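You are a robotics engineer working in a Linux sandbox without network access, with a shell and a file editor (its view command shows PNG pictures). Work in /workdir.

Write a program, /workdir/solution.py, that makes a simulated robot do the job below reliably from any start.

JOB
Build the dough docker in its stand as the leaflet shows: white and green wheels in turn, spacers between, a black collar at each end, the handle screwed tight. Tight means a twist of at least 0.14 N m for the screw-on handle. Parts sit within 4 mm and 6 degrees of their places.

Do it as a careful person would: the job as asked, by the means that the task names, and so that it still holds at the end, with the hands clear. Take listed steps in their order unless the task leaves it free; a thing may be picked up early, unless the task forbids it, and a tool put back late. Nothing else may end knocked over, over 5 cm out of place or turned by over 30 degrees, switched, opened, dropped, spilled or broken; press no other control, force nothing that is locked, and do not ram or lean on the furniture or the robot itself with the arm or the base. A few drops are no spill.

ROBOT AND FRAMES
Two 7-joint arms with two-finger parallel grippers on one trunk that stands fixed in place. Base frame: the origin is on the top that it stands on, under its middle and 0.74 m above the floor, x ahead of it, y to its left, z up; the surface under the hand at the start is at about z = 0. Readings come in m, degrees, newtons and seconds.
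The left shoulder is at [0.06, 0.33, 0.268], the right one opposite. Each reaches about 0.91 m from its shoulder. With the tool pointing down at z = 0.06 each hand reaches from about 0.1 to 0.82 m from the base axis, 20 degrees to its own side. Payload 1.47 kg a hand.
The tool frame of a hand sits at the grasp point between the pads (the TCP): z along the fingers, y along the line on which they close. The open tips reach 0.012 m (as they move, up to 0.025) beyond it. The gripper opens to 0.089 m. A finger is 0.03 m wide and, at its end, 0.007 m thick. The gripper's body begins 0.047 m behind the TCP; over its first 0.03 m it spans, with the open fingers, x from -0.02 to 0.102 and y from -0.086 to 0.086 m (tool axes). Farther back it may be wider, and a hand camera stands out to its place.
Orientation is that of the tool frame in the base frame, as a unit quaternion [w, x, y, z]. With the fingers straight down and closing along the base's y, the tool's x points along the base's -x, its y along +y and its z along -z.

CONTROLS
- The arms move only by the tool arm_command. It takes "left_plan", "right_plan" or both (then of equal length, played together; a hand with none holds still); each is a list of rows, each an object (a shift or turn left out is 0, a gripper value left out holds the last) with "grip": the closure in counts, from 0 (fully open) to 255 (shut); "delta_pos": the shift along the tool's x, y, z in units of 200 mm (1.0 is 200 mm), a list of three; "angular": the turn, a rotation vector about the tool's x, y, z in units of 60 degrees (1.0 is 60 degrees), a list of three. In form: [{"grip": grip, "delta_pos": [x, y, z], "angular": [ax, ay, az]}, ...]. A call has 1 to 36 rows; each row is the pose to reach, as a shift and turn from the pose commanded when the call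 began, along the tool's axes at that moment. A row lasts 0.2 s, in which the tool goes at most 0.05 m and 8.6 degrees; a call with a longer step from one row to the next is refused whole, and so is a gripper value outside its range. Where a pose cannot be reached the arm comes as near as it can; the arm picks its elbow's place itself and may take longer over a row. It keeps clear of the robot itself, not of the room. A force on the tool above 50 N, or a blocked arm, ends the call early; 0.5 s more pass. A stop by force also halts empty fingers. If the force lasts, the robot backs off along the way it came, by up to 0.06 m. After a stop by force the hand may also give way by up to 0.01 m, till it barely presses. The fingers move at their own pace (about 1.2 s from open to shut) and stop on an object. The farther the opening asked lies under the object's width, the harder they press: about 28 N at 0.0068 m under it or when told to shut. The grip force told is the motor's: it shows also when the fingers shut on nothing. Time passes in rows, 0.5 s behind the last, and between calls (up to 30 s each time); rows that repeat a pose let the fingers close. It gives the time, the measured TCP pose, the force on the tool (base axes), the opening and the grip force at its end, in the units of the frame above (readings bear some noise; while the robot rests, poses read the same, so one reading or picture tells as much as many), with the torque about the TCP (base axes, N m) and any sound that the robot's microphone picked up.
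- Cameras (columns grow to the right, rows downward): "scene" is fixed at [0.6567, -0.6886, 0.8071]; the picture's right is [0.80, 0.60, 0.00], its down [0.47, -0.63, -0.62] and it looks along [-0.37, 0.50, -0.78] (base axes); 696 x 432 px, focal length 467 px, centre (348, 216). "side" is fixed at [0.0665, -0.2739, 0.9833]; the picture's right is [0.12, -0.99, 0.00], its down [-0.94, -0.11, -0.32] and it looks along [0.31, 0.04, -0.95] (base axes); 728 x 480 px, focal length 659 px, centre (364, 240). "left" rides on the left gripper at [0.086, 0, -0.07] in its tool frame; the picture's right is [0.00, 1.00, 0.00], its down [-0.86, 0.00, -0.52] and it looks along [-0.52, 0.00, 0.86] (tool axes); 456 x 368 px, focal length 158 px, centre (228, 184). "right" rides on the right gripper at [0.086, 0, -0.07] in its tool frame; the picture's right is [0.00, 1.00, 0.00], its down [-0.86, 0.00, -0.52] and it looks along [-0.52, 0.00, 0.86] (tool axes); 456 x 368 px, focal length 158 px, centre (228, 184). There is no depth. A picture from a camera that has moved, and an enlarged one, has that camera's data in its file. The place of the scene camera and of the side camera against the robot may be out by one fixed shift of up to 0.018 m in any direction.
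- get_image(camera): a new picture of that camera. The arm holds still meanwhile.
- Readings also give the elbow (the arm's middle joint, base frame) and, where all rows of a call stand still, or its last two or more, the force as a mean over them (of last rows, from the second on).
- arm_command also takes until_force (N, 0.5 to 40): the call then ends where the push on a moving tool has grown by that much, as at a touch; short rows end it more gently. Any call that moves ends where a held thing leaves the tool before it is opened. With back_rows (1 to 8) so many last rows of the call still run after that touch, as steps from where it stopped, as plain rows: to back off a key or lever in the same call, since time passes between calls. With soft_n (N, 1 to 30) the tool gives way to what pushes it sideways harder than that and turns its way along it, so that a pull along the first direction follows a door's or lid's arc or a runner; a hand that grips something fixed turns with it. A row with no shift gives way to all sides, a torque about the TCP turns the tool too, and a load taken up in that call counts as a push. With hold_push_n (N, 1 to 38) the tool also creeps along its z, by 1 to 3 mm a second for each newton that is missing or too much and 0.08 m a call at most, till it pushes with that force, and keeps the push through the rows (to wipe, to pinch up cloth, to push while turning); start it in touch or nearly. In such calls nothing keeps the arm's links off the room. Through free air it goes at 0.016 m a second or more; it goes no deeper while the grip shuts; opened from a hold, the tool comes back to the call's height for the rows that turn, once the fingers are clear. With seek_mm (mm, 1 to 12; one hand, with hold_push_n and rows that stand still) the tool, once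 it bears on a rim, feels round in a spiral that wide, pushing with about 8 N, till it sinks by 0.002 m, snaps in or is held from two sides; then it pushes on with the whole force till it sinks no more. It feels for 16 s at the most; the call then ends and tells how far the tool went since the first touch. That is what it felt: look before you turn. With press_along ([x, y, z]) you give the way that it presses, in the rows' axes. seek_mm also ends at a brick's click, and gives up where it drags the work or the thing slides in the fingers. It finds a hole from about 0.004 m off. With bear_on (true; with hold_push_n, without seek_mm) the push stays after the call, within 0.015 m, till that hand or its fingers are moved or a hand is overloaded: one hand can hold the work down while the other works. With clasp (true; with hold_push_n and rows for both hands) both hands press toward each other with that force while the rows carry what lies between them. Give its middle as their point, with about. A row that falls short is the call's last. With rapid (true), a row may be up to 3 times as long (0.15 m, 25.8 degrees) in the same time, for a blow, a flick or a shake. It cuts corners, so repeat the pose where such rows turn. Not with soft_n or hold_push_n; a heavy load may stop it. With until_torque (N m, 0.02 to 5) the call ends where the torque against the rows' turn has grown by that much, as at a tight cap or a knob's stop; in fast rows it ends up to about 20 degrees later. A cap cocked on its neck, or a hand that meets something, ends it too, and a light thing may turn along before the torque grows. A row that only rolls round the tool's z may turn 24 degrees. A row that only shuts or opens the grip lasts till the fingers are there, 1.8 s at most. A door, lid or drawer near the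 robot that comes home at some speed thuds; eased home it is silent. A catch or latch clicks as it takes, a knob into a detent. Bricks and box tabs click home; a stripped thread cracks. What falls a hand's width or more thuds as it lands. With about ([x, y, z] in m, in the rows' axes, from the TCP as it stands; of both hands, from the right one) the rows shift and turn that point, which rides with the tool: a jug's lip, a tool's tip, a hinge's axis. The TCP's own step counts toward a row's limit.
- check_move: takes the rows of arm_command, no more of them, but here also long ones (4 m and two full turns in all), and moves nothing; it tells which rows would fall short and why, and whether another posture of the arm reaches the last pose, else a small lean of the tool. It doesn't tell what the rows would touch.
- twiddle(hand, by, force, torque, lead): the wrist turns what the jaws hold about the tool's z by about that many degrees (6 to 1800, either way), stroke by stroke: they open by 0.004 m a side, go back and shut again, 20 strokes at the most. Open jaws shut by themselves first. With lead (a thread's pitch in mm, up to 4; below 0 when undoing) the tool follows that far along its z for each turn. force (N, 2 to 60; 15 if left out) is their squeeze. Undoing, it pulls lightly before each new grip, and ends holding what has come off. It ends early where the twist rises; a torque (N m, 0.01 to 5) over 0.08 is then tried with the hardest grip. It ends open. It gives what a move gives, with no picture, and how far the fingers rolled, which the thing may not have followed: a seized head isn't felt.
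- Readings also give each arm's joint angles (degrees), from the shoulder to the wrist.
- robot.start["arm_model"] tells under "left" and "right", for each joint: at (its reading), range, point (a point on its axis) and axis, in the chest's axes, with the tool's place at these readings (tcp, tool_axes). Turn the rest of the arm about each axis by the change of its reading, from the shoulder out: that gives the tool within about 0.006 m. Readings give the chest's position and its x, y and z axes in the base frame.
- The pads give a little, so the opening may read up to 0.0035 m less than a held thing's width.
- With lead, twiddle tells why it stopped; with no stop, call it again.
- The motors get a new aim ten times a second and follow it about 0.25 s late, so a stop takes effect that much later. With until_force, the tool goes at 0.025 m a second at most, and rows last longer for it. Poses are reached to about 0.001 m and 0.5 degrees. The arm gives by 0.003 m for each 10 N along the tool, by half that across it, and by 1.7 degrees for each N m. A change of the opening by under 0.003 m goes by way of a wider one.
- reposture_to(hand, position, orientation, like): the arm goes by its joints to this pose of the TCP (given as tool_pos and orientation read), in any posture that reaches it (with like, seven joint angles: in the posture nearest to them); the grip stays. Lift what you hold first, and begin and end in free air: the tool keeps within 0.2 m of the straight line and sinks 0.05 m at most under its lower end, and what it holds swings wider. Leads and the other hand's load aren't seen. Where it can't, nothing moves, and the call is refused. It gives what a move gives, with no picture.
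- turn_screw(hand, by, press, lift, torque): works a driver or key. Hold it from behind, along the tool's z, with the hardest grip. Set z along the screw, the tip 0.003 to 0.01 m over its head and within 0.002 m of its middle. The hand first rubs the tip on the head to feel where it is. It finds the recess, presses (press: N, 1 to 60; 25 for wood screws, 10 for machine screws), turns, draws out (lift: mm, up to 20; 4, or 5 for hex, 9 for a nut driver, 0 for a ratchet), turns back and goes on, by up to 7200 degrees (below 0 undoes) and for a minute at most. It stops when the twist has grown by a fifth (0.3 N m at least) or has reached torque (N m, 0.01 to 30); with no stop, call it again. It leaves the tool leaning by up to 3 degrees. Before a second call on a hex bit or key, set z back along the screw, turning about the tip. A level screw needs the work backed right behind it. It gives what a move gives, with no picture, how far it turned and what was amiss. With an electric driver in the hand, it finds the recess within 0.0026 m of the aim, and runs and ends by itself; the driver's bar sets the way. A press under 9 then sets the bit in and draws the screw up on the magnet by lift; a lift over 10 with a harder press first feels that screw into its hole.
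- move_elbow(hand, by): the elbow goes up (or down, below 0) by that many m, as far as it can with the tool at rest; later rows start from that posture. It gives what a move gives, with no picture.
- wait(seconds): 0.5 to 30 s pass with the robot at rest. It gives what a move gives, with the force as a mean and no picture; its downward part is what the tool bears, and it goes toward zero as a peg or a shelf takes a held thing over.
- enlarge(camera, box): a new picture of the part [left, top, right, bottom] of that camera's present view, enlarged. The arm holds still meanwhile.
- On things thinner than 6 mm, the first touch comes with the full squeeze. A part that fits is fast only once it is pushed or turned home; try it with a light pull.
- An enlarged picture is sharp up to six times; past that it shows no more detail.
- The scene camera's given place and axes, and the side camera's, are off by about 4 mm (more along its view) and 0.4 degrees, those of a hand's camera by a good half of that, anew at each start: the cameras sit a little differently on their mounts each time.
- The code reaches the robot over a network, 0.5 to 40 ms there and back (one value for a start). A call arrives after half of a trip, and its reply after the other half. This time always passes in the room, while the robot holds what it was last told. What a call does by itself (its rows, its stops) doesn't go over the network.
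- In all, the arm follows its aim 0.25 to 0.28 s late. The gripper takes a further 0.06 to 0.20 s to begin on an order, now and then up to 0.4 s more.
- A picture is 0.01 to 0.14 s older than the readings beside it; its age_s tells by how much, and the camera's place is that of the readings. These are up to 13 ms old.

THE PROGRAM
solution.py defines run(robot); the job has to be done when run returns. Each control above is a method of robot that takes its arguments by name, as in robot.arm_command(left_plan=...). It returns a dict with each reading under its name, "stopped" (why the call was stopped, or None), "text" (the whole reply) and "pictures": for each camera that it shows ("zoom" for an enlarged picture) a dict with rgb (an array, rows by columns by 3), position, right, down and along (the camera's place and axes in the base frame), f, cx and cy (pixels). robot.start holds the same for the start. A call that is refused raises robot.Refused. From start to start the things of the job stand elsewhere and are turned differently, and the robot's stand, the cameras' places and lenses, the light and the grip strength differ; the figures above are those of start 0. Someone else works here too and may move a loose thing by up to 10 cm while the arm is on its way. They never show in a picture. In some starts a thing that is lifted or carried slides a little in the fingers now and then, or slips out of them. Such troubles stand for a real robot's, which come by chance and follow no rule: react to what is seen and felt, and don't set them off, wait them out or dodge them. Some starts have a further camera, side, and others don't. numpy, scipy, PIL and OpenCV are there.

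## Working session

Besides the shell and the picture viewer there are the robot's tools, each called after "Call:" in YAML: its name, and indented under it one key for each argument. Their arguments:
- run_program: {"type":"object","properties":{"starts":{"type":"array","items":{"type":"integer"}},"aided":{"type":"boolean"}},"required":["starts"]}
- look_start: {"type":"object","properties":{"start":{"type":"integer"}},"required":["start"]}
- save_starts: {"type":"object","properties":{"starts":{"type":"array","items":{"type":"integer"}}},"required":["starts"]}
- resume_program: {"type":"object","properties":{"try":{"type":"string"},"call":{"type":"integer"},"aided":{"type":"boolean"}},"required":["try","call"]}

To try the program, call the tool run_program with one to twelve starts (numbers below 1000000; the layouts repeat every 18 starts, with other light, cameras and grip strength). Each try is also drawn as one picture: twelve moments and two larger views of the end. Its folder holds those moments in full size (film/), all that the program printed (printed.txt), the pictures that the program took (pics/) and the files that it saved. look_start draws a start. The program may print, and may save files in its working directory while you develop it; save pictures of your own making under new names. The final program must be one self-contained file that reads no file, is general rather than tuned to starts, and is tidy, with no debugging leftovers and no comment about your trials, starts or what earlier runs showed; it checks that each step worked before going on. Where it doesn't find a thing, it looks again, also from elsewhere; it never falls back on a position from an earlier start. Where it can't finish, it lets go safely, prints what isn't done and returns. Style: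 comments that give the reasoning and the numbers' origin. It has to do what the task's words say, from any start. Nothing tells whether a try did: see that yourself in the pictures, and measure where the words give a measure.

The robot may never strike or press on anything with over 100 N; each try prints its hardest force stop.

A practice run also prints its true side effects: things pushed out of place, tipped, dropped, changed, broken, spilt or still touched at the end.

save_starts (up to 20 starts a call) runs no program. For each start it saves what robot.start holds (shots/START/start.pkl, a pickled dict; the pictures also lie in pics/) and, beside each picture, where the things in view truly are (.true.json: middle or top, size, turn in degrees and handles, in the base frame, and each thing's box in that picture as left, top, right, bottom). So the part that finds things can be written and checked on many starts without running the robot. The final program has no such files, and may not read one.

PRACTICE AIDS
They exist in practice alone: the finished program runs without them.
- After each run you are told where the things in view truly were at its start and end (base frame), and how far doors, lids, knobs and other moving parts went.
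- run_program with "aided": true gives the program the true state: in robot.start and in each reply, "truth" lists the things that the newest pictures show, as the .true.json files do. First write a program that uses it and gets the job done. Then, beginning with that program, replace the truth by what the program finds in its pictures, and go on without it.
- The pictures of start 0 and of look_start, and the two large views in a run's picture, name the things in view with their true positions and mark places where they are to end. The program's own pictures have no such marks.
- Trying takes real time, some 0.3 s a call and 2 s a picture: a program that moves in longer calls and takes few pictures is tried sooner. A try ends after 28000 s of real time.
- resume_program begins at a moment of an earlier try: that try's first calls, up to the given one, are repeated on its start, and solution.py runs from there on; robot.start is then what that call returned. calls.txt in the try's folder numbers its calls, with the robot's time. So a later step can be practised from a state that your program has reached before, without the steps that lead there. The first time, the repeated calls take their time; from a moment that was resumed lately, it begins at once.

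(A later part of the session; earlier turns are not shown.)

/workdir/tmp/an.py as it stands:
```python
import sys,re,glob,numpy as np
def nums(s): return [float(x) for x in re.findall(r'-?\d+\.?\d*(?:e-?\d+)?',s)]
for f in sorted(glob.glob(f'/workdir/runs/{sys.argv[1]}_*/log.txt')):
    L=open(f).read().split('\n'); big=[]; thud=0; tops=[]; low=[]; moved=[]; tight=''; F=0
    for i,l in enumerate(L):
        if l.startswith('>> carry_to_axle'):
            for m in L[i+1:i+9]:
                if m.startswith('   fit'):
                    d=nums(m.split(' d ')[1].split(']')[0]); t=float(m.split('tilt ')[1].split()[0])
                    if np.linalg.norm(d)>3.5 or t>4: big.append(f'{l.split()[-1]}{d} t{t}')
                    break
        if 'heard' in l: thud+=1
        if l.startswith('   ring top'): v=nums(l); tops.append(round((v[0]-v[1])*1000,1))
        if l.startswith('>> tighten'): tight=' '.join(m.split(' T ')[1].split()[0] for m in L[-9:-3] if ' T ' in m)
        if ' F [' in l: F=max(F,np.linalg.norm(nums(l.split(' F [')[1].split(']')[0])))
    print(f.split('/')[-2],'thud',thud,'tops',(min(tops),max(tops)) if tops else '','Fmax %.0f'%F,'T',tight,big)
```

Call:
run_program:
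  starts: [130,131,132,133,134,135,136,137,138,139,140,141]

```text
start 130: the program ran to its end; ended at 224 s after 230 calls; force stops 0; side effects: docker spacer1 is still touched; picture: runs/018_start130/film.png
truly, at the start (base frame, m): end collar middle [0.178, -0.365, 0.025], turned -83.0 degrees; fine pin wheel middle [0.377, 0.171, 0.025], turned -100.0 degrees; spacer middle [0.171, -0.307, 0.025], turned -69.0 degrees; coarse pin wheel middle [0.32, -0.198, 0.025], turned -62.0 degrees; spacer middle [0.165, -0.25, 0.025], turned -55.0 degrees; fine pin wheel middle [0.351, 0.088, 0.025], turned -72.0 degrees; spacer middle [0.158, -0.192, 0.025], turned -41.0 degrees; coarse pin wheel middle [0.243, -0.295, 0.025], turned -34.0 degrees; spacer middle [0.225, 0.222, 0.025], turned -51.0 degrees; fine pin wheel middle [0.294, 0.197, 0.025], turned -44.0 degrees; spacer middle [0.208, 0.167, 0.025], turned -37.0 degrees; coarse pin wheel middle [0.233, -0.208, 0.025], turned -6.0 degrees; spacer middle [0.19, 0.112, 0.025], turned -23.0 degrees; fine pin wheel middle [0.268, 0.114, 0.025], turned -16.0 degrees; end collar middle [0.242, 0.278, 0.025], turned -9.0 degrees; screw-on handle middle [0.33, -0.285, 0.058], turned -83.0 degrees
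truly, at the end (base frame, m): end collar middle [0.23, -0.05, 0.085], turned -98.0 degrees; fine pin wheel middle [0.377, 0.171, 0.025], turned -100.0 degrees; spacer middle [0.171, -0.307, 0.025], turned -69.0 degrees; coarse pin wheel middle [0.32, -0.198, 0.025], turned -62.0 degrees; spacer middle [0.238, -0.085, 0.302], turned -54.0 degrees; fine pin wheel middle [0.23, -0.049, 0.133], turned -65.0 degrees; spacer middle [0.23, -0.05, 0.104], turned 101.0 degrees; coarse pin wheel middle [0.243, -0.295, 0.025], turned -34.0 degrees; spacer middle [0.225, 0.222, 0.025], turned -51.0 degrees; fine pin wheel middle [0.294, 0.197, 0.025], turned -44.0 degrees; spacer middle [0.208, 0.167, 0.025], turned -37.0 degrees; coarse pin wheel middle [0.23, -0.05, 0.114], turned 19.0 degrees; spacer middle [0.23, -0.05, 0.123], turned -16.0 degrees; fine pin wheel middle [0.23, -0.05, 0.095], turned -67.0 degrees; end collar middle [0.242, 0.278, 0.025], turned -9.0 degrees; screw-on handle middle [0.33, -0.285, 0.058], turned -83.0 degrees
40 ring height off -0.014652643702429163 0.3930303454399109
163 Trying again: the arm finds no way to a pose.
166 Trying again: the arm finds no way to a pose.
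169 Trying again: the arm finds no way to a pose.
172 Trying again: the arm finds no way to a pose.
175 Trying again: the arm finds no way to a pose.
178 Trying again: the arm finds no way to a pose.
181 Trying again: the arm finds no way to a pose.
184 Trying again: the arm finds no way to a pose.
187 Trying again: the arm finds no way to a pose.
190 Trying again: the arm finds no way to a pose.
190 Not done: the spacer could not be fitted. Still to be fitted: spacer, green, spacer, white, spacer, green, spacer, white, collar, handle.

start 131: the program ran to its end; ended at 60 s after 110 calls; force stops 0; side effects: docker collar1 is still touched; picture: runs/018_start131/film.png
truly, at the start (base frame, m): end collar middle [0.399, -0.554, 0.025], turned -39.0 degrees; fine pin wheel middle [0.207, -0.002, 0.025], turned -35.0 degrees; spacer middle [0.354, -0.518, 0.025], turned -25.0 degrees; coarse pin wheel middle [0.383, -0.336, 0.025], turned -18.0 degrees; spacer middle [0.309, -0.482, 0.025], turned -11.0 degrees; fine pin wheel middle [0.272, -0.06, 0.025], turned -7.0 degrees; spacer middle [0.263, -0.445, 0.025], turned 3.0 degrees; coarse pin wheel middle [0.396, -0.459, 0.025], turned 10.0 degrees; spacer middle [0.097, -0.117, 0.025], turned 14.0 degrees; fine pin wheel middle [0.149, -0.066, 0.025], turned 21.0 degrees; spacer middle [0.14, -0.156, 0.025], turned 28.0 degrees; coarse pin wheel middle [0.328, -0.404, 0.025], turned 38.0 degrees; spacer middle [0.182, -0.195, 0.025], turned 42.0 degrees; fine pin wheel middle [0.213, -0.124, 0.025], turned 49.0 degrees; end collar middle [0.054, -0.078, 0.025], turned 56.0 degrees; screw-on handle middle [0.451, -0.391, 0.058], turned -39.0 degrees
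truly, at the end (base frame, m): end collar middle [0.399, -0.554, 0.025], turned -39.0 degrees; fine pin wheel middle [0.207, -0.002, 0.025], turned -35.0 degrees; spacer middle [0.354, -0.518, 0.025], turned -25.0 degrees; coarse pin wheel middle [0.383, -0.336, 0.025], turned -18.0 degrees; spacer middle [0.309, -0.482, 0.025], turned -11.0 degrees; fine pin wheel middle [0.272, -0.06, 0.025], turned -7.0 degrees; spacer middle [0.263, -0.445, 0.025], turned 3.0 degrees; coarse pin wheel middle [0.396, -0.459, 0.025], turned 10.0 degrees; spacer middle [0.097, -0.117, 0.025], turned 14.0 degrees; fine pin wheel middle [0.149, -0.066, 0.025], turned 21.0 degrees; spacer middle [0.14, -0.156, 0.025], turned 28.0 degrees; coarse pin wheel middle [0.328, -0.404, 0.025], turned 38.0 degrees; spacer middle [0.182, -0.195, 0.025], turned 42.0 degrees; fine pin wheel middle [0.213, -0.124, 0.025], turned 49.0 degrees; end collar middle [0.32, -0.217, 0.301], turned 59.0 degrees; screw-on handle middle [0.451, -0.391, 0.058], turned -39.0 degrees
43 Trying again: the arm finds no way to a pose.
46 Trying again: the arm finds no way to a pose.
49 Trying again: the arm finds no way to a pose.
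52 Trying again: the arm finds no way to a pose.
55 Trying again: the arm finds no way to a pose.
58 Trying again: the arm finds no way to a pose.
61 Trying again: the arm finds no way to a pose.
64 Trying again: the arm finds no way to a pose.
67 Trying again: the arm finds no way to a pose.
70 Trying again: the arm finds no way to a pose.
70 Not done: the collar could not be fitted. Still to be fitted: collar, white, spacer, green, spacer, white, spacer, green, spacer, white, spacer, green, spacer, white, collar, handle.

start 132: the program ran to its end; ended at 583 s after 452 calls; force stops 0; side effects: none; picture: runs/018_start132/film.png
truly, at the start (base frame, m): end collar middle [0.365, -0.561, 0.025], turned -61.0 degrees; fine pin wheel middle [0.307, 0.035, 0.025], turned -42.0 degrees; spacer middle [0.337, -0.511, 0.025], turned -47.0 degrees; coarse pin wheel middle [0.433, -0.353, 0.025], turned -40.0 degrees; spacer middle [0.309, -0.46, 0.025], turned -33.0 degrees; fine pin wheel middle [0.365, -0.03, 0.025], turned -14.0 degrees; spacer middle [0.281, -0.409, 0.025], turned -19.0 degrees; coarse pin wheel middle [0.399, -0.471, 0.025], turned -12.0 degrees; spacer middle [0.184, -0.067, 0.025], turned 7.0 degrees; fine pin wheel middle [0.242, -0.022, 0.025], turned 14.0 degrees; spacer middle [0.222, -0.111, 0.025], turned 21.0 degrees; coarse pin wheel middle [0.357, -0.396, 0.025], turned 16.0 degrees; spacer middle [0.26, -0.154, 0.025], turned 35.0 degrees; fine pin wheel middle [0.299, -0.087, 0.025], turned 42.0 degrees; end collar middle [0.146, -0.023, 0.025], turned 49.0 degrees; screw-on handle middle [0.475, -0.429, 0.058], turned -61.0 degrees
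truly, at the end (base frame, m): end collar middle [0.339, -0.226, 0.218], turned -53.0 degrees; fine pin wheel middle [0.339, -0.226, 0.208], turned -50.0 degrees; spacer middle [0.34, -0.226, 0.198], turned -42.0 degrees; coarse pin wheel middle [0.339, -0.226, 0.114], turned -12.0 degrees; spacer middle [0.34, -0.226, 0.179], turned -18.0 degrees; fine pin wheel middle [0.34, -0.226, 0.132], turned -28.0 degrees; spacer middle [0.339, -0.226, 0.142], turned -14.0 degrees; coarse pin wheel middle [0.34, -0.226, 0.189], turned 21.0 degrees; spacer middle [0.339, -0.226, 0.161], turned -10.0 degrees; fine pin wheel middle [0.34, -0.226, 0.17], turned -7.0 degrees; spacer middle [0.339, -0.226, 0.123], turned 0.0 degrees; coarse pin wheel middle [0.339, -0.226, 0.151], turned 94.0 degrees; spacer middle [0.339, -0.226, 0.104], turned 41.0 degrees; fine pin wheel middle [0.34, -0.226, 0.095], turned 39.0 degrees; end collar middle [0.339, -0.226, 0.085], turned 27.0 degrees; screw-on handle middle [0.34, -0.226, 0.264], turned -73.0 degrees
451 Done handle 9.255989345202664e-05 0.6004958152770996

start 133: the program ran to its end; ended at 577 s after 437 calls; force stops 0; side effects: none; picture: runs/018_start133/film.png
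truly, at the start (base frame, m): end collar middle [0.379, -0.559, 0.025], turned -41.0 degrees; fine pin wheel middle [0.235, -0.003, 0.025], turned -41.0 degrees; spacer middle [0.335, -0.521, 0.025], turned -27.0 degrees; coarse pin wheel middle [0.371, -0.341, 0.025], turned -20.0 degrees; spacer middle [0.292, -0.483, 0.025], turned -13.0 degrees; fine pin wheel middle [0.293, -0.067, 0.025], turned -13.0 degrees; spacer middle [0.248, -0.445, 0.025], turned 1.0 degrees; coarse pin wheel middle [0.38, -0.463, 0.025], turned 8.0 degrees; spacer middle [0.113, -0.107, 0.025], turned 8.0 degrees; fine pin wheel middle [0.17, -0.061, 0.025], turned 15.0 degrees; spacer middle [0.152, -0.15, 0.025], turned 22.0 degrees; coarse pin wheel middle [0.314, -0.407, 0.025], turned 36.0 degrees; spacer middle [0.191, -0.193, 0.025], turned 36.0 degrees; fine pin wheel middle [0.228, -0.126, 0.025], turned 43.0 degrees; end collar middle [0.074, -0.064, 0.025], turned 50.0 degrees; screw-on handle middle [0.437, -0.398, 0.058], turned -41.0 degrees
truly, at the end (base frame, m): end collar middle [0.339, -0.226, 0.218], turned -38.0 degrees; fine pin wheel middle [0.339, -0.226, 0.208], turned -29.0 degrees; spacer middle [0.339, -0.226, 0.198], turned -18.0 degrees; coarse pin wheel middle [0.339, -0.226, 0.114], turned 90.0 degrees; spacer middle [0.339, -0.226, 0.179], turned -10.0 degrees; fine pin wheel middle [0.339, -0.226, 0.132], turned -53.0 degrees; spacer middle [0.34, -0.226, 0.142], turned -26.0 degrees; coarse pin wheel middle [0.339, -0.226, 0.189], turned 19.0 degrees; spacer middle [0.339, -0.226, 0.161], turned -11.0 degrees; fine pin wheel middle [0.339, -0.226, 0.17], turned 14.0 degrees; spacer middle [0.339, -0.227, 0.123], turned 126.0 degrees; coarse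 pin wheel middle [0.339, -0.226, 0.151], turned 94.0 degrees; spacer middle [0.34, -0.226, 0.104], turned 169.0 degrees; fine pin wheel middle [0.34, -0.226, 0.095], turned 70.0 degrees; end collar middle [0.339, -0.226, 0.085], turned -141.0 degrees; screw-on handle middle [0.34, -0.226, 0.264], turned -73.0 degrees
46 ring height off -0.008596832519814107 0.3834254741668701
432 Done handle -0.0013437737225114321 0.5830734372138977

start 134: the program ran to its end; ended at 583 s after 435 calls; force stops 0; side effects: none; picture: runs/018_start134/film.png
truly, at the start (base frame, m): end collar middle [0.425, -0.542, 0.025], turned -54.0 degrees; fine pin wheel middle [0.157, -0.054, 0.025], turned -13.0 degrees; spacer middle [0.391, -0.496, 0.025], turned -40.0 degrees; coarse pin wheel middle [0.466, -0.328, 0.025], turned -33.0 degrees; spacer middle [0.357, -0.449, 0.025], turned -26.0 degrees; fine pin wheel middle [0.239, -0.083, 0.025], turned 15.0 degrees; spacer middle [0.322, -0.402, 0.025], turned -12.0 degrees; coarse pin wheel middle [0.447, -0.449, 0.025], turned -5.0 degrees; spacer middle [0.1, -0.204, 0.025], turned 36.0 degrees; fine pin wheel middle [0.128, -0.136, 0.025], turned 43.0 degrees; spacer middle [0.155, -0.223, 0.025], turned 50.0 degrees; coarse pin wheel middle [0.396, -0.379, 0.025], turned 23.0 degrees; spacer middle [0.21, -0.243, 0.025], turned 64.0 degrees; fine pin wheel middle [0.21, -0.165, 0.025], turned 71.0 degrees; end collar middle [0.046, -0.184, 0.025], turned 78.0 degrees; screw-on handle middle [0.518, -0.398, 0.058], turned -54.0 degrees
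truly, at the end (base frame, m): end collar middle [0.339, -0.226, 0.218], turned -41.0 degrees; fine pin wheel middle [0.34, -0.226, 0.208], turned -50.0 degrees; spacer middle [0.339, -0.226, 0.198], turned -51.0 degrees; coarse pin wheel middle [0.34, -0.226, 0.151], turned -88.0 degrees; spacer middle [0.339, -0.226, 0.161], turned -33.0 degrees; fine pin wheel middle [0.339, -0.227, 0.132], turned -5.0 degrees; spacer middle [0.34, -0.226, 0.123], turned -8.0 degrees; coarse pin wheel middle [0.339, -0.226, 0.189], turned 21.0 degrees; spacer middle [0.34, -0.226, 0.179], turned 59.0 degrees; fine pin wheel middle [0.339, -0.226, 0.17], turned 174.0 degrees; spacer middle [0.34, -0.227, 0.142], turned -44.0 degrees; coarse pin wheel middle [0.34, -0.227, 0.114], turned -6.0 degrees; spacer middle [0.339, -0.226, 0.104], turned 115.0 degrees; fine pin wheel middle [0.34, -0.226, 0.095], turned 61.0 degrees; end collar middle [0.339, -0.226, 0.085], turned 76.0 degrees; screw-on handle middle [0.339, -0.226, 0.264], turned -73.0 degrees
177 ring height off -0.012974163593393262 0.6325765252113342
434 Done handle -0.0001520449922105538 0.616968035697937

start 135: the program ran to its end; ended at 552 s after 417 calls; force stops 0; side effects: none; picture: runs/018_start135/film.png
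truly, at the start (base frame, m): end collar middle [0.11, -0.035, 0.025], turned -151.0 degrees; fine pin wheel middle [0.504, 0.171, 0.025], turned -136.0 degrees; spacer middle [0.161, -0.007, 0.025], turned -137.0 degrees; coarse pin wheel middle [0.318, -0.104, 0.025], turned -130.0 degrees; spacer middle [0.212, 0.021, 0.025], turned -123.0 degrees; fine pin wheel middle [0.434, 0.12, 0.025], turned -108.0 degrees; spacer middle [0.263, 0.049, 0.025], turned -109.0 degrees; coarse pin wheel middle [0.2, -0.069, 0.025], turned -102.0 degrees; spacer middle [0.412, 0.302, 0.025], turned -87.0 degrees; fine pin wheel middle [0.452, 0.241, 0.025], turned -80.0 degrees; spacer middle [0.365, 0.268, 0.025], turned -73.0 degrees; coarse pin wheel middle [0.276, -0.027, 0.025], turned -74.0 degrees; spacer middle [0.318, 0.233, 0.025], turned -59.0 degrees; fine pin wheel middle [0.382, 0.189, 0.025], turned -52.0 degrees; end collar middle [0.458, 0.337, 0.025], turned -45.0 degrees; screw-on handle middle [0.242, -0.146, 0.058], turned -151.0 degrees
truly, at the end (base frame, m): end collar middle [0.304, 0.12, 0.218], turned -152.0 degrees; fine pin wheel middle [0.304, 0.12, 0.208], turned -142.0 degrees; spacer middle [0.304, 0.121, 0.179], turned -152.0 degrees; coarse pin wheel middle [0.304, 0.12, 0.189], turned -69.0 degrees; spacer middle [0.304, 0.12, 0.142], turned -122.0 degrees; fine pin wheel middle [0.304, 0.12, 0.132], turned -118.0 degrees; spacer middle [0.304, 0.12, 0.104], turned -78.0 degrees; coarse pin wheel middle [0.304, 0.12, 0.151], turned -26.0 degrees; spacer middle [0.304, 0.12, 0.198], turned -109.0 degrees; fine pin wheel middle [0.304, 0.12, 0.17], turned -73.0 degrees; spacer middle [0.304, 0.12, 0.161], turned -91.0 degrees; coarse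 pin wheel middle [0.304, 0.12, 0.114], turned -67.0 degrees; spacer middle [0.304, 0.12, 0.123], turned -66.0 degrees; fine pin wheel middle [0.304, 0.12, 0.095], turned -91.0 degrees; end collar middle [0.305, 0.12, 0.085], turned -94.0 degrees; screw-on handle middle [0.304, 0.12, 0.264], turned -134.0 degrees
416 Done handle 0.0002420928529909827 0.6346275210380554

start 136: the program ran to its end; ended at 536 s after 411 calls; force stops 0; side effects: none; picture: runs/018_start136/film.png
truly, at the start (base frame, m): end collar middle [0.137, -0.013, 0.025], turned -143.0 degrees; fine pin wheel middle [0.596, 0.167, 0.025], turned -132.0 degrees; spacer middle [0.184, 0.022, 0.025], turned -129.0 degrees; coarse pin wheel middle [0.352, -0.053, 0.025], turned -122.0 degrees; spacer middle [0.23, 0.056, 0.025], turned -115.0 degrees; fine pin wheel middle [0.53, 0.111, 0.025], turned -104.0 degrees; spacer middle [0.277, 0.091, 0.025], turned -101.0 degrees; coarse pin wheel middle [0.23, -0.035, 0.025], turned -94.0 degrees; spacer middle [0.495, 0.292, 0.025], turned -83.0 degrees; fine pin wheel middle [0.539, 0.234, 0.025], turned -76.0 degrees; spacer middle [0.451, 0.254, 0.025], turned -69.0 degrees; coarse pin wheel middle [0.3, 0.017, 0.025], turned -66.0 degrees; spacer middle [0.407, 0.216, 0.025], turned -55.0 degrees; fine pin wheel middle [0.473, 0.177, 0.025], turned -48.0 degrees; end collar middle [0.539, 0.329, 0.025], turned -41.0 degrees; screw-on handle middle [0.282, -0.104, 0.058], turned -143.0 degrees
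truly, at the end (base frame, m): end collar middle [0.339, 0.155, 0.085], turned -134.0 degrees; fine pin wheel middle [0.339, 0.155, 0.208], turned -160.0 degrees; spacer middle [0.339, 0.156, 0.179], turned -114.0 degrees; coarse pin wheel middle [0.339, 0.155, 0.151], turned -138.0 degrees; spacer middle [0.339, 0.155, 0.142], turned -114.0 degrees; fine pin wheel middle [0.34, 0.155, 0.132], turned -136.0 degrees; spacer middle [0.339, 0.156, 0.123], turned -115.0 degrees; coarse pin wheel middle [0.339, 0.155, 0.189], turned -31.0 degrees; spacer middle [0.339, 0.155, 0.198], turned -90.0 degrees; fine pin wheel middle [0.339, 0.156, 0.17], turned -92.0 degrees; spacer middle [0.339, 0.155, 0.161], turned -70.0 degrees; coarse pin wheel middle [0.339, 0.156, 0.114], turned -68.0 degrees; spacer middle [0.34, 0.156, 0.104], turned -109.0 degrees; fine pin wheel middle [0.339, 0.156, 0.095], turned -69.0 degrees; end collar middle [0.339, 0.155, 0.218], turned -47.0 degrees; screw-on handle middle [0.339, 0.156, 0.264], turned -125.0 degrees
410 Done handle 0.00018896649248290043 0.596859335899353

start 137: the program ran to its end; ended at 572 s after 441 calls; force stops 0; side effects: none; picture: runs/018_start137/film.png
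truly, at the start (base frame, m): end collar middle [0.135, -0.072, 0.025], turned -124.0 degrees; fine pin wheel middle [0.568, 0.27, 0.025], turned -132.0 degrees; spacer middle [0.168, -0.024, 0.025], turned -110.0 degrees; coarse pin wheel middle [0.351, -0.039, 0.025], turned -103.0 degrees; spacer middle [0.2, 0.024, 0.025], turned -96.0 degrees; fine pin wheel middle [0.502, 0.212, 0.025], turned -104.0 degrees; spacer middle [0.233, 0.072, 0.025], turned -82.0 degrees; coarse pin wheel middle [0.23, -0.062, 0.025], turned -75.0 degrees; spacer middle [0.465, 0.392, 0.025], turned -83.0 degrees; fine pin wheel middle [0.51, 0.335, 0.025], turned -76.0 degrees; spacer middle [0.421, 0.354, 0.025], turned -69.0 degrees; coarse pin wheel middle [0.279, 0.01, 0.025], turned -47.0 degrees; spacer middle [0.378, 0.316, 0.025], turned -55.0 degrees; fine pin wheel middle [0.445, 0.278, 0.025], turned -48.0 degrees; end collar middle [0.508, 0.431, 0.025], turned -41.0 degrees; screw-on handle middle [0.302, -0.111, 0.058], turned -124.0 degrees
truly, at the end (base frame, m): end collar middle [0.339, 0.155, 0.085], turned -128.0 degrees; fine pin wheel middle [0.339, 0.156, 0.208], turned -145.0 degrees; spacer middle [0.339, 0.156, 0.179], turned -105.0 degrees; coarse pin wheel middle [0.339, 0.155, 0.151], turned -140.0 degrees; spacer middle [0.34, 0.155, 0.142], turned -87.0 degrees; fine pin wheel middle [0.34, 0.156, 0.132], turned -127.0 degrees; spacer middle [0.34, 0.156, 0.104], turned -46.0 degrees; coarse pin wheel middle [0.339, 0.156, 0.189], turned -32.0 degrees; spacer middle [0.339, 0.156, 0.198], turned -88.0 degrees; fine pin wheel middle [0.339, 0.156, 0.17], turned -97.0 degrees; spacer middle [0.339, 0.156, 0.161], turned -57.0 degrees; coarse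 pin wheel middle [0.339, 0.155, 0.114], turned -76.0 degrees; spacer middle [0.339, 0.156, 0.123], turned -68.0 degrees; fine pin wheel middle [0.34, 0.155, 0.095], turned -64.0 degrees; end collar middle [0.339, 0.156, 0.218], turned -48.0 degrees; screw-on handle middle [0.339, 0.156, 0.264], turned -126.0 degrees
440 Done handle 0.00022791077808903548 0.6390604972839355

start 138: the program ran to its end; ended at 554 s after 431 calls; force stops 0; side effects: none; picture: runs/018_start138/film.png
truly, at the start (base frame, m): end collar middle [0.446, -0.449, 0.025], turned -74.0 degrees; fine pin wheel middle [0.229, 0.019, 0.025], turned -35.0 degrees; spacer middle [0.431, -0.393, 0.025], turned -60.0 degrees; coarse pin wheel middle [0.561, -0.262, 0.025], turned -53.0 degrees; spacer middle [0.415, -0.337, 0.025], turned -46.0 degrees; fine pin wheel middle [0.294, -0.04, 0.025], turned -7.0 degrees; spacer middle [0.4, -0.281, 0.025], turned -32.0 degrees; coarse pin wheel middle [0.5, -0.369, 0.025], turned -25.0 degrees; spacer middle [0.119, -0.097, 0.025], turned 14.0 degrees; fine pin wheel middle [0.171, -0.046, 0.025], turned 21.0 degrees; spacer middle [0.161, -0.136, 0.025], turned 28.0 degrees; coarse pin wheel middle [0.477, -0.286, 0.025], turned 3.0 degrees; spacer middle [0.204, -0.175, 0.025], turned 42.0 degrees; fine pin wheel middle [0.235, -0.104, 0.025], turned 49.0 degrees; end collar middle [0.076, -0.058, 0.025], turned 56.0 degrees; screw-on handle middle [0.584, -0.346, 0.058], turned -74.0 degrees
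truly, at the end (base frame, m): end collar middle [0.34, -0.226, 0.085], turned -111.0 degrees; fine pin wheel middle [0.339, -0.226, 0.208], turned -74.0 degrees; spacer middle [0.339, -0.226, 0.161], turned -60.0 degrees; coarse pin wheel middle [0.339, -0.226, 0.189], turned -14.0 degrees; spacer middle [0.34, -0.226, 0.123], turned -63.0 degrees; fine pin wheel middle [0.339, -0.226, 0.132], turned -7.0 degrees; spacer middle [0.34, -0.226, 0.104], turned -9.0 degrees; coarse pin wheel middle [0.339, -0.226, 0.151], turned 19.0 degrees; spacer middle [0.339, -0.226, 0.198], turned -12.0 degrees; fine pin wheel middle [0.339, -0.226, 0.17], turned 17.0 degrees; spacer middle [0.339, -0.226, 0.179], turned 8.0 degrees; coarse pin wheel middle [0.34, -0.227, 0.114], turned -13.0 degrees; spacer middle [0.34, -0.227, 0.142], turned 30.0 degrees; fine pin wheel middle [0.34, -0.226, 0.095], turned 62.0 degrees; end collar middle [0.339, -0.226, 0.218], turned -128.0 degrees; screw-on handle middle [0.339, -0.226, 0.264], turned -73.0 degrees
426 Done handle 0.0006823337400848617 0.6392461061477661

start 139: the program ran to its end; ended at 579 s after 426 calls; force stops 0; side effects: none; picture: runs/018_start139/film.png
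truly, at the start (base frame, m): end collar middle [0.518, -0.478, 0.025], turned -25.0 degrees; fine pin wheel middle [0.247, -0.054, 0.025], turned -53.0 degrees; spacer middle [0.466, -0.453, 0.025], turned -11.0 degrees; coarse pin wheel middle [0.45, -0.27, 0.025], turned -4.0 degrees; spacer middle [0.413, -0.429, 0.025], turned 3.0 degrees; fine pin wheel middle [0.29, -0.13, 0.025], turned -25.0 degrees; spacer middle [0.36, -0.405, 0.025], turned 17.0 degrees; coarse pin wheel middle [0.493, -0.385, 0.025], turned 24.0 degrees; spacer middle [0.106, -0.131, 0.025], turned -4.0 degrees; fine pin wheel middle [0.171, -0.098, 0.025], turned 3.0 degrees; spacer middle [0.135, -0.181, 0.025], turned 10.0 degrees; coarse pin wheel middle [0.414, -0.349, 0.025], turned 52.0 degrees; spacer middle [0.164, -0.231, 0.025], turned 24.0 degrees; fine pin wheel middle [0.215, -0.173, 0.025], turned 31.0 degrees; end collar middle [0.077, -0.081, 0.025], turned 38.0 degrees; screw-on handle middle [0.529, -0.306, 0.058], turned -25.0 degrees
truly, at the end (base frame, m): end collar middle [0.34, -0.226, 0.218], turned -32.0 degrees; fine pin wheel middle [0.339, -0.226, 0.17], turned -50.0 degrees; spacer middle [0.339, -0.226, 0.179], turned -26.0 degrees; coarse pin wheel middle [0.34, -0.226, 0.114], turned 95.0 degrees; spacer middle [0.339, -0.226, 0.161], turned 1.0 degrees; fine pin wheel middle [0.339, -0.226, 0.095], turned -72.0 degrees; spacer middle [0.339, -0.226, 0.123], turned 17.0 degrees; coarse pin wheel middle [0.34, -0.226, 0.189], turned 21.0 degrees; spacer middle [0.34, -0.226, 0.198], turned -57.0 degrees; fine pin wheel middle [0.34, -0.226, 0.208], turned -5.0 degrees; spacer middle [0.34, -0.227, 0.142], turned -179.0 degrees; coarse pin wheel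 middle [0.34, -0.226, 0.151], turned 93.0 degrees; spacer middle [0.339, -0.227, 0.104], turned 88.0 degrees; fine pin wheel middle [0.34, -0.226, 0.132], turned 14.0 degrees; end collar middle [0.339, -0.226, 0.085], turned 35.0 degrees; screw-on handle middle [0.34, -0.226, 0.264], turned 17.0 degrees
425 Done handle 0.0 0.5993056297302246

start 140: the program ran to its end; ended at 564 s after 424 calls; force stops 0; side effects: none; picture: runs/018_start140/film.png
truly, at the start (base frame, m): end collar middle [0.13, -0.031, 0.025], turned -143.0 degrees; fine pin wheel middle [0.448, 0.307, 0.025], turned -128.0 degrees; spacer middle [0.176, 0.004, 0.025], turned -129.0 degrees; coarse pin wheel middle [0.345, -0.069, 0.025], turned -122.0 degrees; spacer middle [0.222, 0.039, 0.025], turned -115.0 degrees; fine pin wheel middle [0.386, 0.245, 0.025], turned -100.0 degrees; spacer middle [0.269, 0.074, 0.025], turned -101.0 degrees; coarse pin wheel middle [0.223, -0.052, 0.025], turned -94.0 degrees; spacer middle [0.338, 0.423, 0.025], turned -79.0 degrees; fine pin wheel middle [0.387, 0.368, 0.025], turned -72.0 degrees; spacer middle [0.297, 0.382, 0.025], turned -65.0 degrees; coarse pin wheel middle [0.293, 0.001, 0.025], turned -66.0 degrees; spacer middle [0.256, 0.342, 0.025], turned -51.0 degrees; fine pin wheel middle [0.325, 0.307, 0.025], turned -44.0 degrees; end collar middle [0.379, 0.464, 0.025], turned -37.0 degrees; screw-on handle middle [0.276, -0.121, 0.058], turned -143.0 degrees
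truly, at the end (base frame, m): end collar middle [0.339, 0.155, 0.085], turned -108.0 degrees; fine pin wheel middle [0.339, 0.155, 0.17], turned -140.0 degrees; spacer middle [0.339, 0.155, 0.161], turned -128.0 degrees; coarse pin wheel middle [0.339, 0.155, 0.151], turned -142.0 degrees; spacer middle [0.339, 0.155, 0.123], turned -119.0 degrees; fine pin wheel middle [0.339, 0.156, 0.095], turned -165.0 degrees; spacer middle [0.34, 0.156, 0.104], turned -119.0 degrees; coarse pin wheel middle [0.339, 0.155, 0.189], turned -37.0 degrees; spacer middle [0.339, 0.155, 0.198], turned -95.0 degrees; fine pin wheel middle [0.339, 0.155, 0.208], turned -94.0 degrees; spacer middle [0.34, 0.156, 0.179], turned -64.0 degrees; coarse pin wheel middle [0.339, 0.156, 0.114], turned -67.0 degrees; spacer middle [0.34, 0.155, 0.142], turned 36.0 degrees; fine pin wheel middle [0.34, 0.155, 0.132], turned -58.0 degrees; end collar middle [0.339, 0.155, 0.218], turned -42.0 degrees; screw-on handle middle [0.339, 0.156, 0.264], turned -125.0 degrees
423 Done handle 0.0008448600930531236 0.6354297995567322

start 141: the program ran to its end; ended at 560 s after 422 calls; force stops 0; side effects: none; picture: runs/018_start141/film.png
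truly, at the start (base frame, m): end collar middle [0.416, -0.497, 0.025], turned -71.0 degrees; fine pin wheel middle [0.196, -0.065, 0.025], turned -26.0 degrees; spacer middle [0.397, -0.442, 0.025], turned -57.0 degrees; coarse pin wheel middle [0.519, -0.305, 0.025], turned -50.0 degrees; spacer middle [0.378, -0.387, 0.025], turned -43.0 degrees; fine pin wheel middle [0.269, -0.113, 0.025], turned 2.0 degrees; spacer middle [0.36, -0.333, 0.025], turned -29.0 degrees; coarse pin wheel middle [0.465, -0.415, 0.025], turned -22.0 degrees; spacer middle [0.105, -0.196, 0.025], turned 23.0 degrees; fine pin wheel middle [0.148, -0.137, 0.025], turned 30.0 degrees; spacer middle [0.153, -0.228, 0.025], turned 37.0 degrees; coarse pin wheel middle [0.437, -0.333, 0.025], turned 6.0 degrees; spacer middle [0.201, -0.26, 0.025], turned 51.0 degrees; fine pin wheel middle [0.221, -0.185, 0.025], turned 58.0 degrees; end collar middle [0.056, -0.164, 0.025], turned 65.0 degrees; screw-on handle middle [0.547, -0.387, 0.058], turned -71.0 degrees
truly, at the end (base frame, m): end collar middle [0.339, -0.226, 0.085], turned -100.0 degrees; fine pin wheel middle [0.339, -0.226, 0.208], turned -28.0 degrees; spacer middle [0.339, -0.226, 0.179], turned -49.0 degrees; coarse pin wheel middle [0.339, -0.226, 0.151], turned -88.0 degrees; spacer middle [0.339, -0.227, 0.142], turned -40.0 degrees; fine pin wheel middle [0.339, -0.226, 0.132], turned 18.0 degrees; spacer middle [0.34, -0.226, 0.104], turned 4.0 degrees; coarse pin wheel middle [0.339, -0.226, 0.189], turned 23.0 degrees; spacer middle [0.34, -0.226, 0.198], turned 34.0 degrees; fine pin wheel middle [0.34, -0.226, 0.17], turned -49.0 degrees; spacer middle [0.339, -0.226, 0.161], turned -42.0 degrees; coarse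 pin wheel middle [0.339, -0.226, 0.114], turned -15.0 degrees; spacer middle [0.339, -0.226, 0.123], turned 92.0 degrees; fine pin wheel middle [0.339, -0.226, 0.095], turned 38.0 degrees; end collar middle [0.339, -0.226, 0.218], turned 66.0 degrees; screw-on handle middle [0.339, -0.226, 0.264], turned -73.0 degrees
128 ring height off -0.010499825334926424 0.6813116073608398
212 ring height off -0.004534874901916369 0.676250159740448
296 ring height off -0.005189643519625142 0.6682819724082947
421 Done handle 0.00023996034371320807 0.6237849593162537
```

```bash
cd /workdir/tmp; python3 an.py 018 | cut -c1-260
```

```text
018_start130 thud 1 tops (-14.7, 0.3) Fmax 2 T  []
018_start131 thud 0 tops  Fmax 2 T  []
018_start132 thud 0 tops (-0.9, 0.4) Fmax 4 T 0.39 -0.02 0.04 ['collar[1.0, -1.2, 5.2] t1.2', 'green[1.8, -3.4, 0.6] t0.0', 'white[1.2, -1.2, 7.4] t1.2', 'green[-0.0, 0.4, 7.4] t0.8']
018_start133 thud 0 tops (-8.6, 1.1) Fmax 3 T 0.51 0.01 0.03 ['spacer[3.2, 0.1, 2.8] t0.8', 'green[1.6, -1.8, 4.6] t0.0', 'spacer[2.3, 0.8, 3.3] t1.2', 'spacer[2.2, 0.2, 2.8] t1.6']
018_start134 thud 0 tops (-13.0, 3.3) Fmax 3 T 0.4 0.0 0.0 ['collar[0.3, 0.7, -0.9] t5.6']
018_start135 thud 2 tops (-1.6, 0.9) Fmax 3 T 0.39 -0.02 0.01 []
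018_start136 thud 0 tops (-1.2, 0.3) Fmax 2 T 0.65 -0.01 0.02 []
018_start137 thud 0 tops (-1.1, 1.3) Fmax 3 T 0.47 0.03 0.0 []
018_start138 thud 0 tops (-1.3, 0.7) Fmax 2 T 0.39 0.0 0.05 ['handle[-2.1, -1.7, -2.8] t0.0']
018_start139 thud 0 tops (-2.4, 0.5) Fmax 3 T 0.64 0.01 -0.02 []
018_start140 thud 2 tops (-1.0, 1.2) Fmax 2 T 0.63 0.02 0.03 []
018_start141 thud 0 tops (-10.5, 0.2) Fmax 4 T 0.5 -0.03 -0.02 ['collar[0.7, 1.8, 3.7] t1.2', 'spacer[-0.3, 1.0, 0.0] t6.0', 'spacer[-0.5, -0.8, 2.1] t4.4', 'green[0.2, 2.1, 5.2] t0.0']
```

```bash
cd /workdir; for s in 130 131; do echo "== $s"; f=runs/018_start$s/log.txt; grep -B26 -m1 "TROUBLE" $f | grep -vE "fit |stock|enlarge" | cut -c1-330 | tail -18; done; grep -c REFUSED runs/018*/log.txt | tr '\n' ' '; grep -h "   stand" runs/018_start13[01]/log.txt
```

```text
== 130
153 arm_comma r 204.9 [0.161, -0.2315, 0.1345] F [0.1, 1.0, 0.9] T 0.03 w 0.0391  
154 arm_comma r 207.6 [0.159, -0.2322, 0.0803] F [0.5, 0.3, 1.0] T 0.01 w 0.0391  
156 arm_comma r 208.5 [0.1592, -0.2339, 0.0785] F [0.5, 0.0, 0.3] T 0.02 w 0.0391  
157 arm_comma r 210.4 [0.1592, -0.2313, 0.0427] F [-0.3, -0.8, -0.6] T -0.05 w 0.0391  
158 arm_comma r 211.8 [0.1589, -0.2316, 0.0426] F [-0.6, 1.3, 0.6] T -0.02 w 0.0203  
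159 arm_comma r 212.7 [0.1584, -0.2322, 0.0685] F [0.1, 1.3, -0.3] T 0.0 w 0.0203  
160 arm_comma r 214.6 [0.1575, -0.2336, 0.3205] F [-0.4, -0.9, -1.3] T -0.03 w 0.0203  
>> thread right spacer
>> enter right spacer 0.006
>> carry_to_axle right spacer
REFUSED reposture_to it found no way there; nothing moved
REFUSED reposture_to it found no way there; nothing moved
161 check_move every row is in reach
162 arm_comma r 216.0 [0.1994, -0.1495, 0.3185] F [-0.6, 0.2, -0.1] T 0.02 w 0.0203  
REFUSED reposture_to it found no way there; nothing moved
REFUSED reposture_to it found no way there; nothing moved
163 check_move right hand would fall short: row 5, 6 (row 5: the arm would meet the robot's body; short by 0.011 m and 22.0 degrees; another posture of the arm reaches the last pose)
!! TROUBLE carry_to_axle the arm finds no way to a pose
== 131
33 arm_comma r 39.5 [0.0639, -0.0793, 0.1334] F [-1.1, -0.1, -0.4] T 0.01 w 0.0479  
34 arm_comma r 42.2 [0.0633, -0.083, 0.0819] F [-0.1, 0.0, 0.3] T -0.01 w 0.0479  
36 arm_comma r 43.1 [0.0646, -0.0807, 0.0781] F [0.3, -0.9, 0.4] T 0.02 w 0.0479  
37 arm_comma r 45.0 [0.065, -0.0817, 0.0447] F [0.4, 0.2, 0.1] T 0.03 w 0.0479  
38 arm_comma r 46.4 [0.0651, -0.0817, 0.0447] F [-0.2, 0.1, -0.4] T 0.0 w 0.0292  
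39 arm_comma r 47.5 [0.0678, -0.0818, 0.0686] F [0.2, 0.0, -0.2] T -0.02 w 0.0292  
40 arm_comma r 49.4 [0.0668, -0.0816, 0.3218] F [-0.6, 1.0, -1.5] T -0.02 w 0.0292  
>> thread right collar
>> enter right collar 0.006
>> carry_to_axle right collar
REFUSED reposture_to it found no way there; nothing moved
REFUSED reposture_to it found no way there; nothing moved
41 check_move every row is in reach
42 arm_comma r 51.0 [0.1981, -0.152, 0.3189] F [0.0, -0.5, 0.2] T 0.06 w 0.0292  
REFUSED reposture_to it found no way there; nothing moved
REFUSED reposture_to it found no way there; nothing moved
43 check_move right hand would fall short: row 5, 6 (row 5: the arm would meet the robot's body; short by 0.007 m and 7.0 degrees; another posture of the arm reaches the last pose)
!! TROUBLE carry_to_axle the arm finds no way to a pose
runs/018_start130/log.txt:40 runs/018_start131/log.txt:40 runs/018_start132/log.txt:0 runs/018_start133/log.txt:4 runs/018_start134/log.txt:0 runs/018_start135/log.txt:0 runs/018_start136/log.txt:0 runs/018_start137/log.txt:0 runs/018_start138/log.txt:4 runs/018_start139/log.txt:0 runs/018_start140/log.txt:0 runs/018_start141/log.txt:0    stand [ 0.2292 -0.0497] [1. 0.] 0.23800000000000013
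   stand [ 0.3399 -0.2262] [0.7431 0.6691] 0.18000000000000008
```

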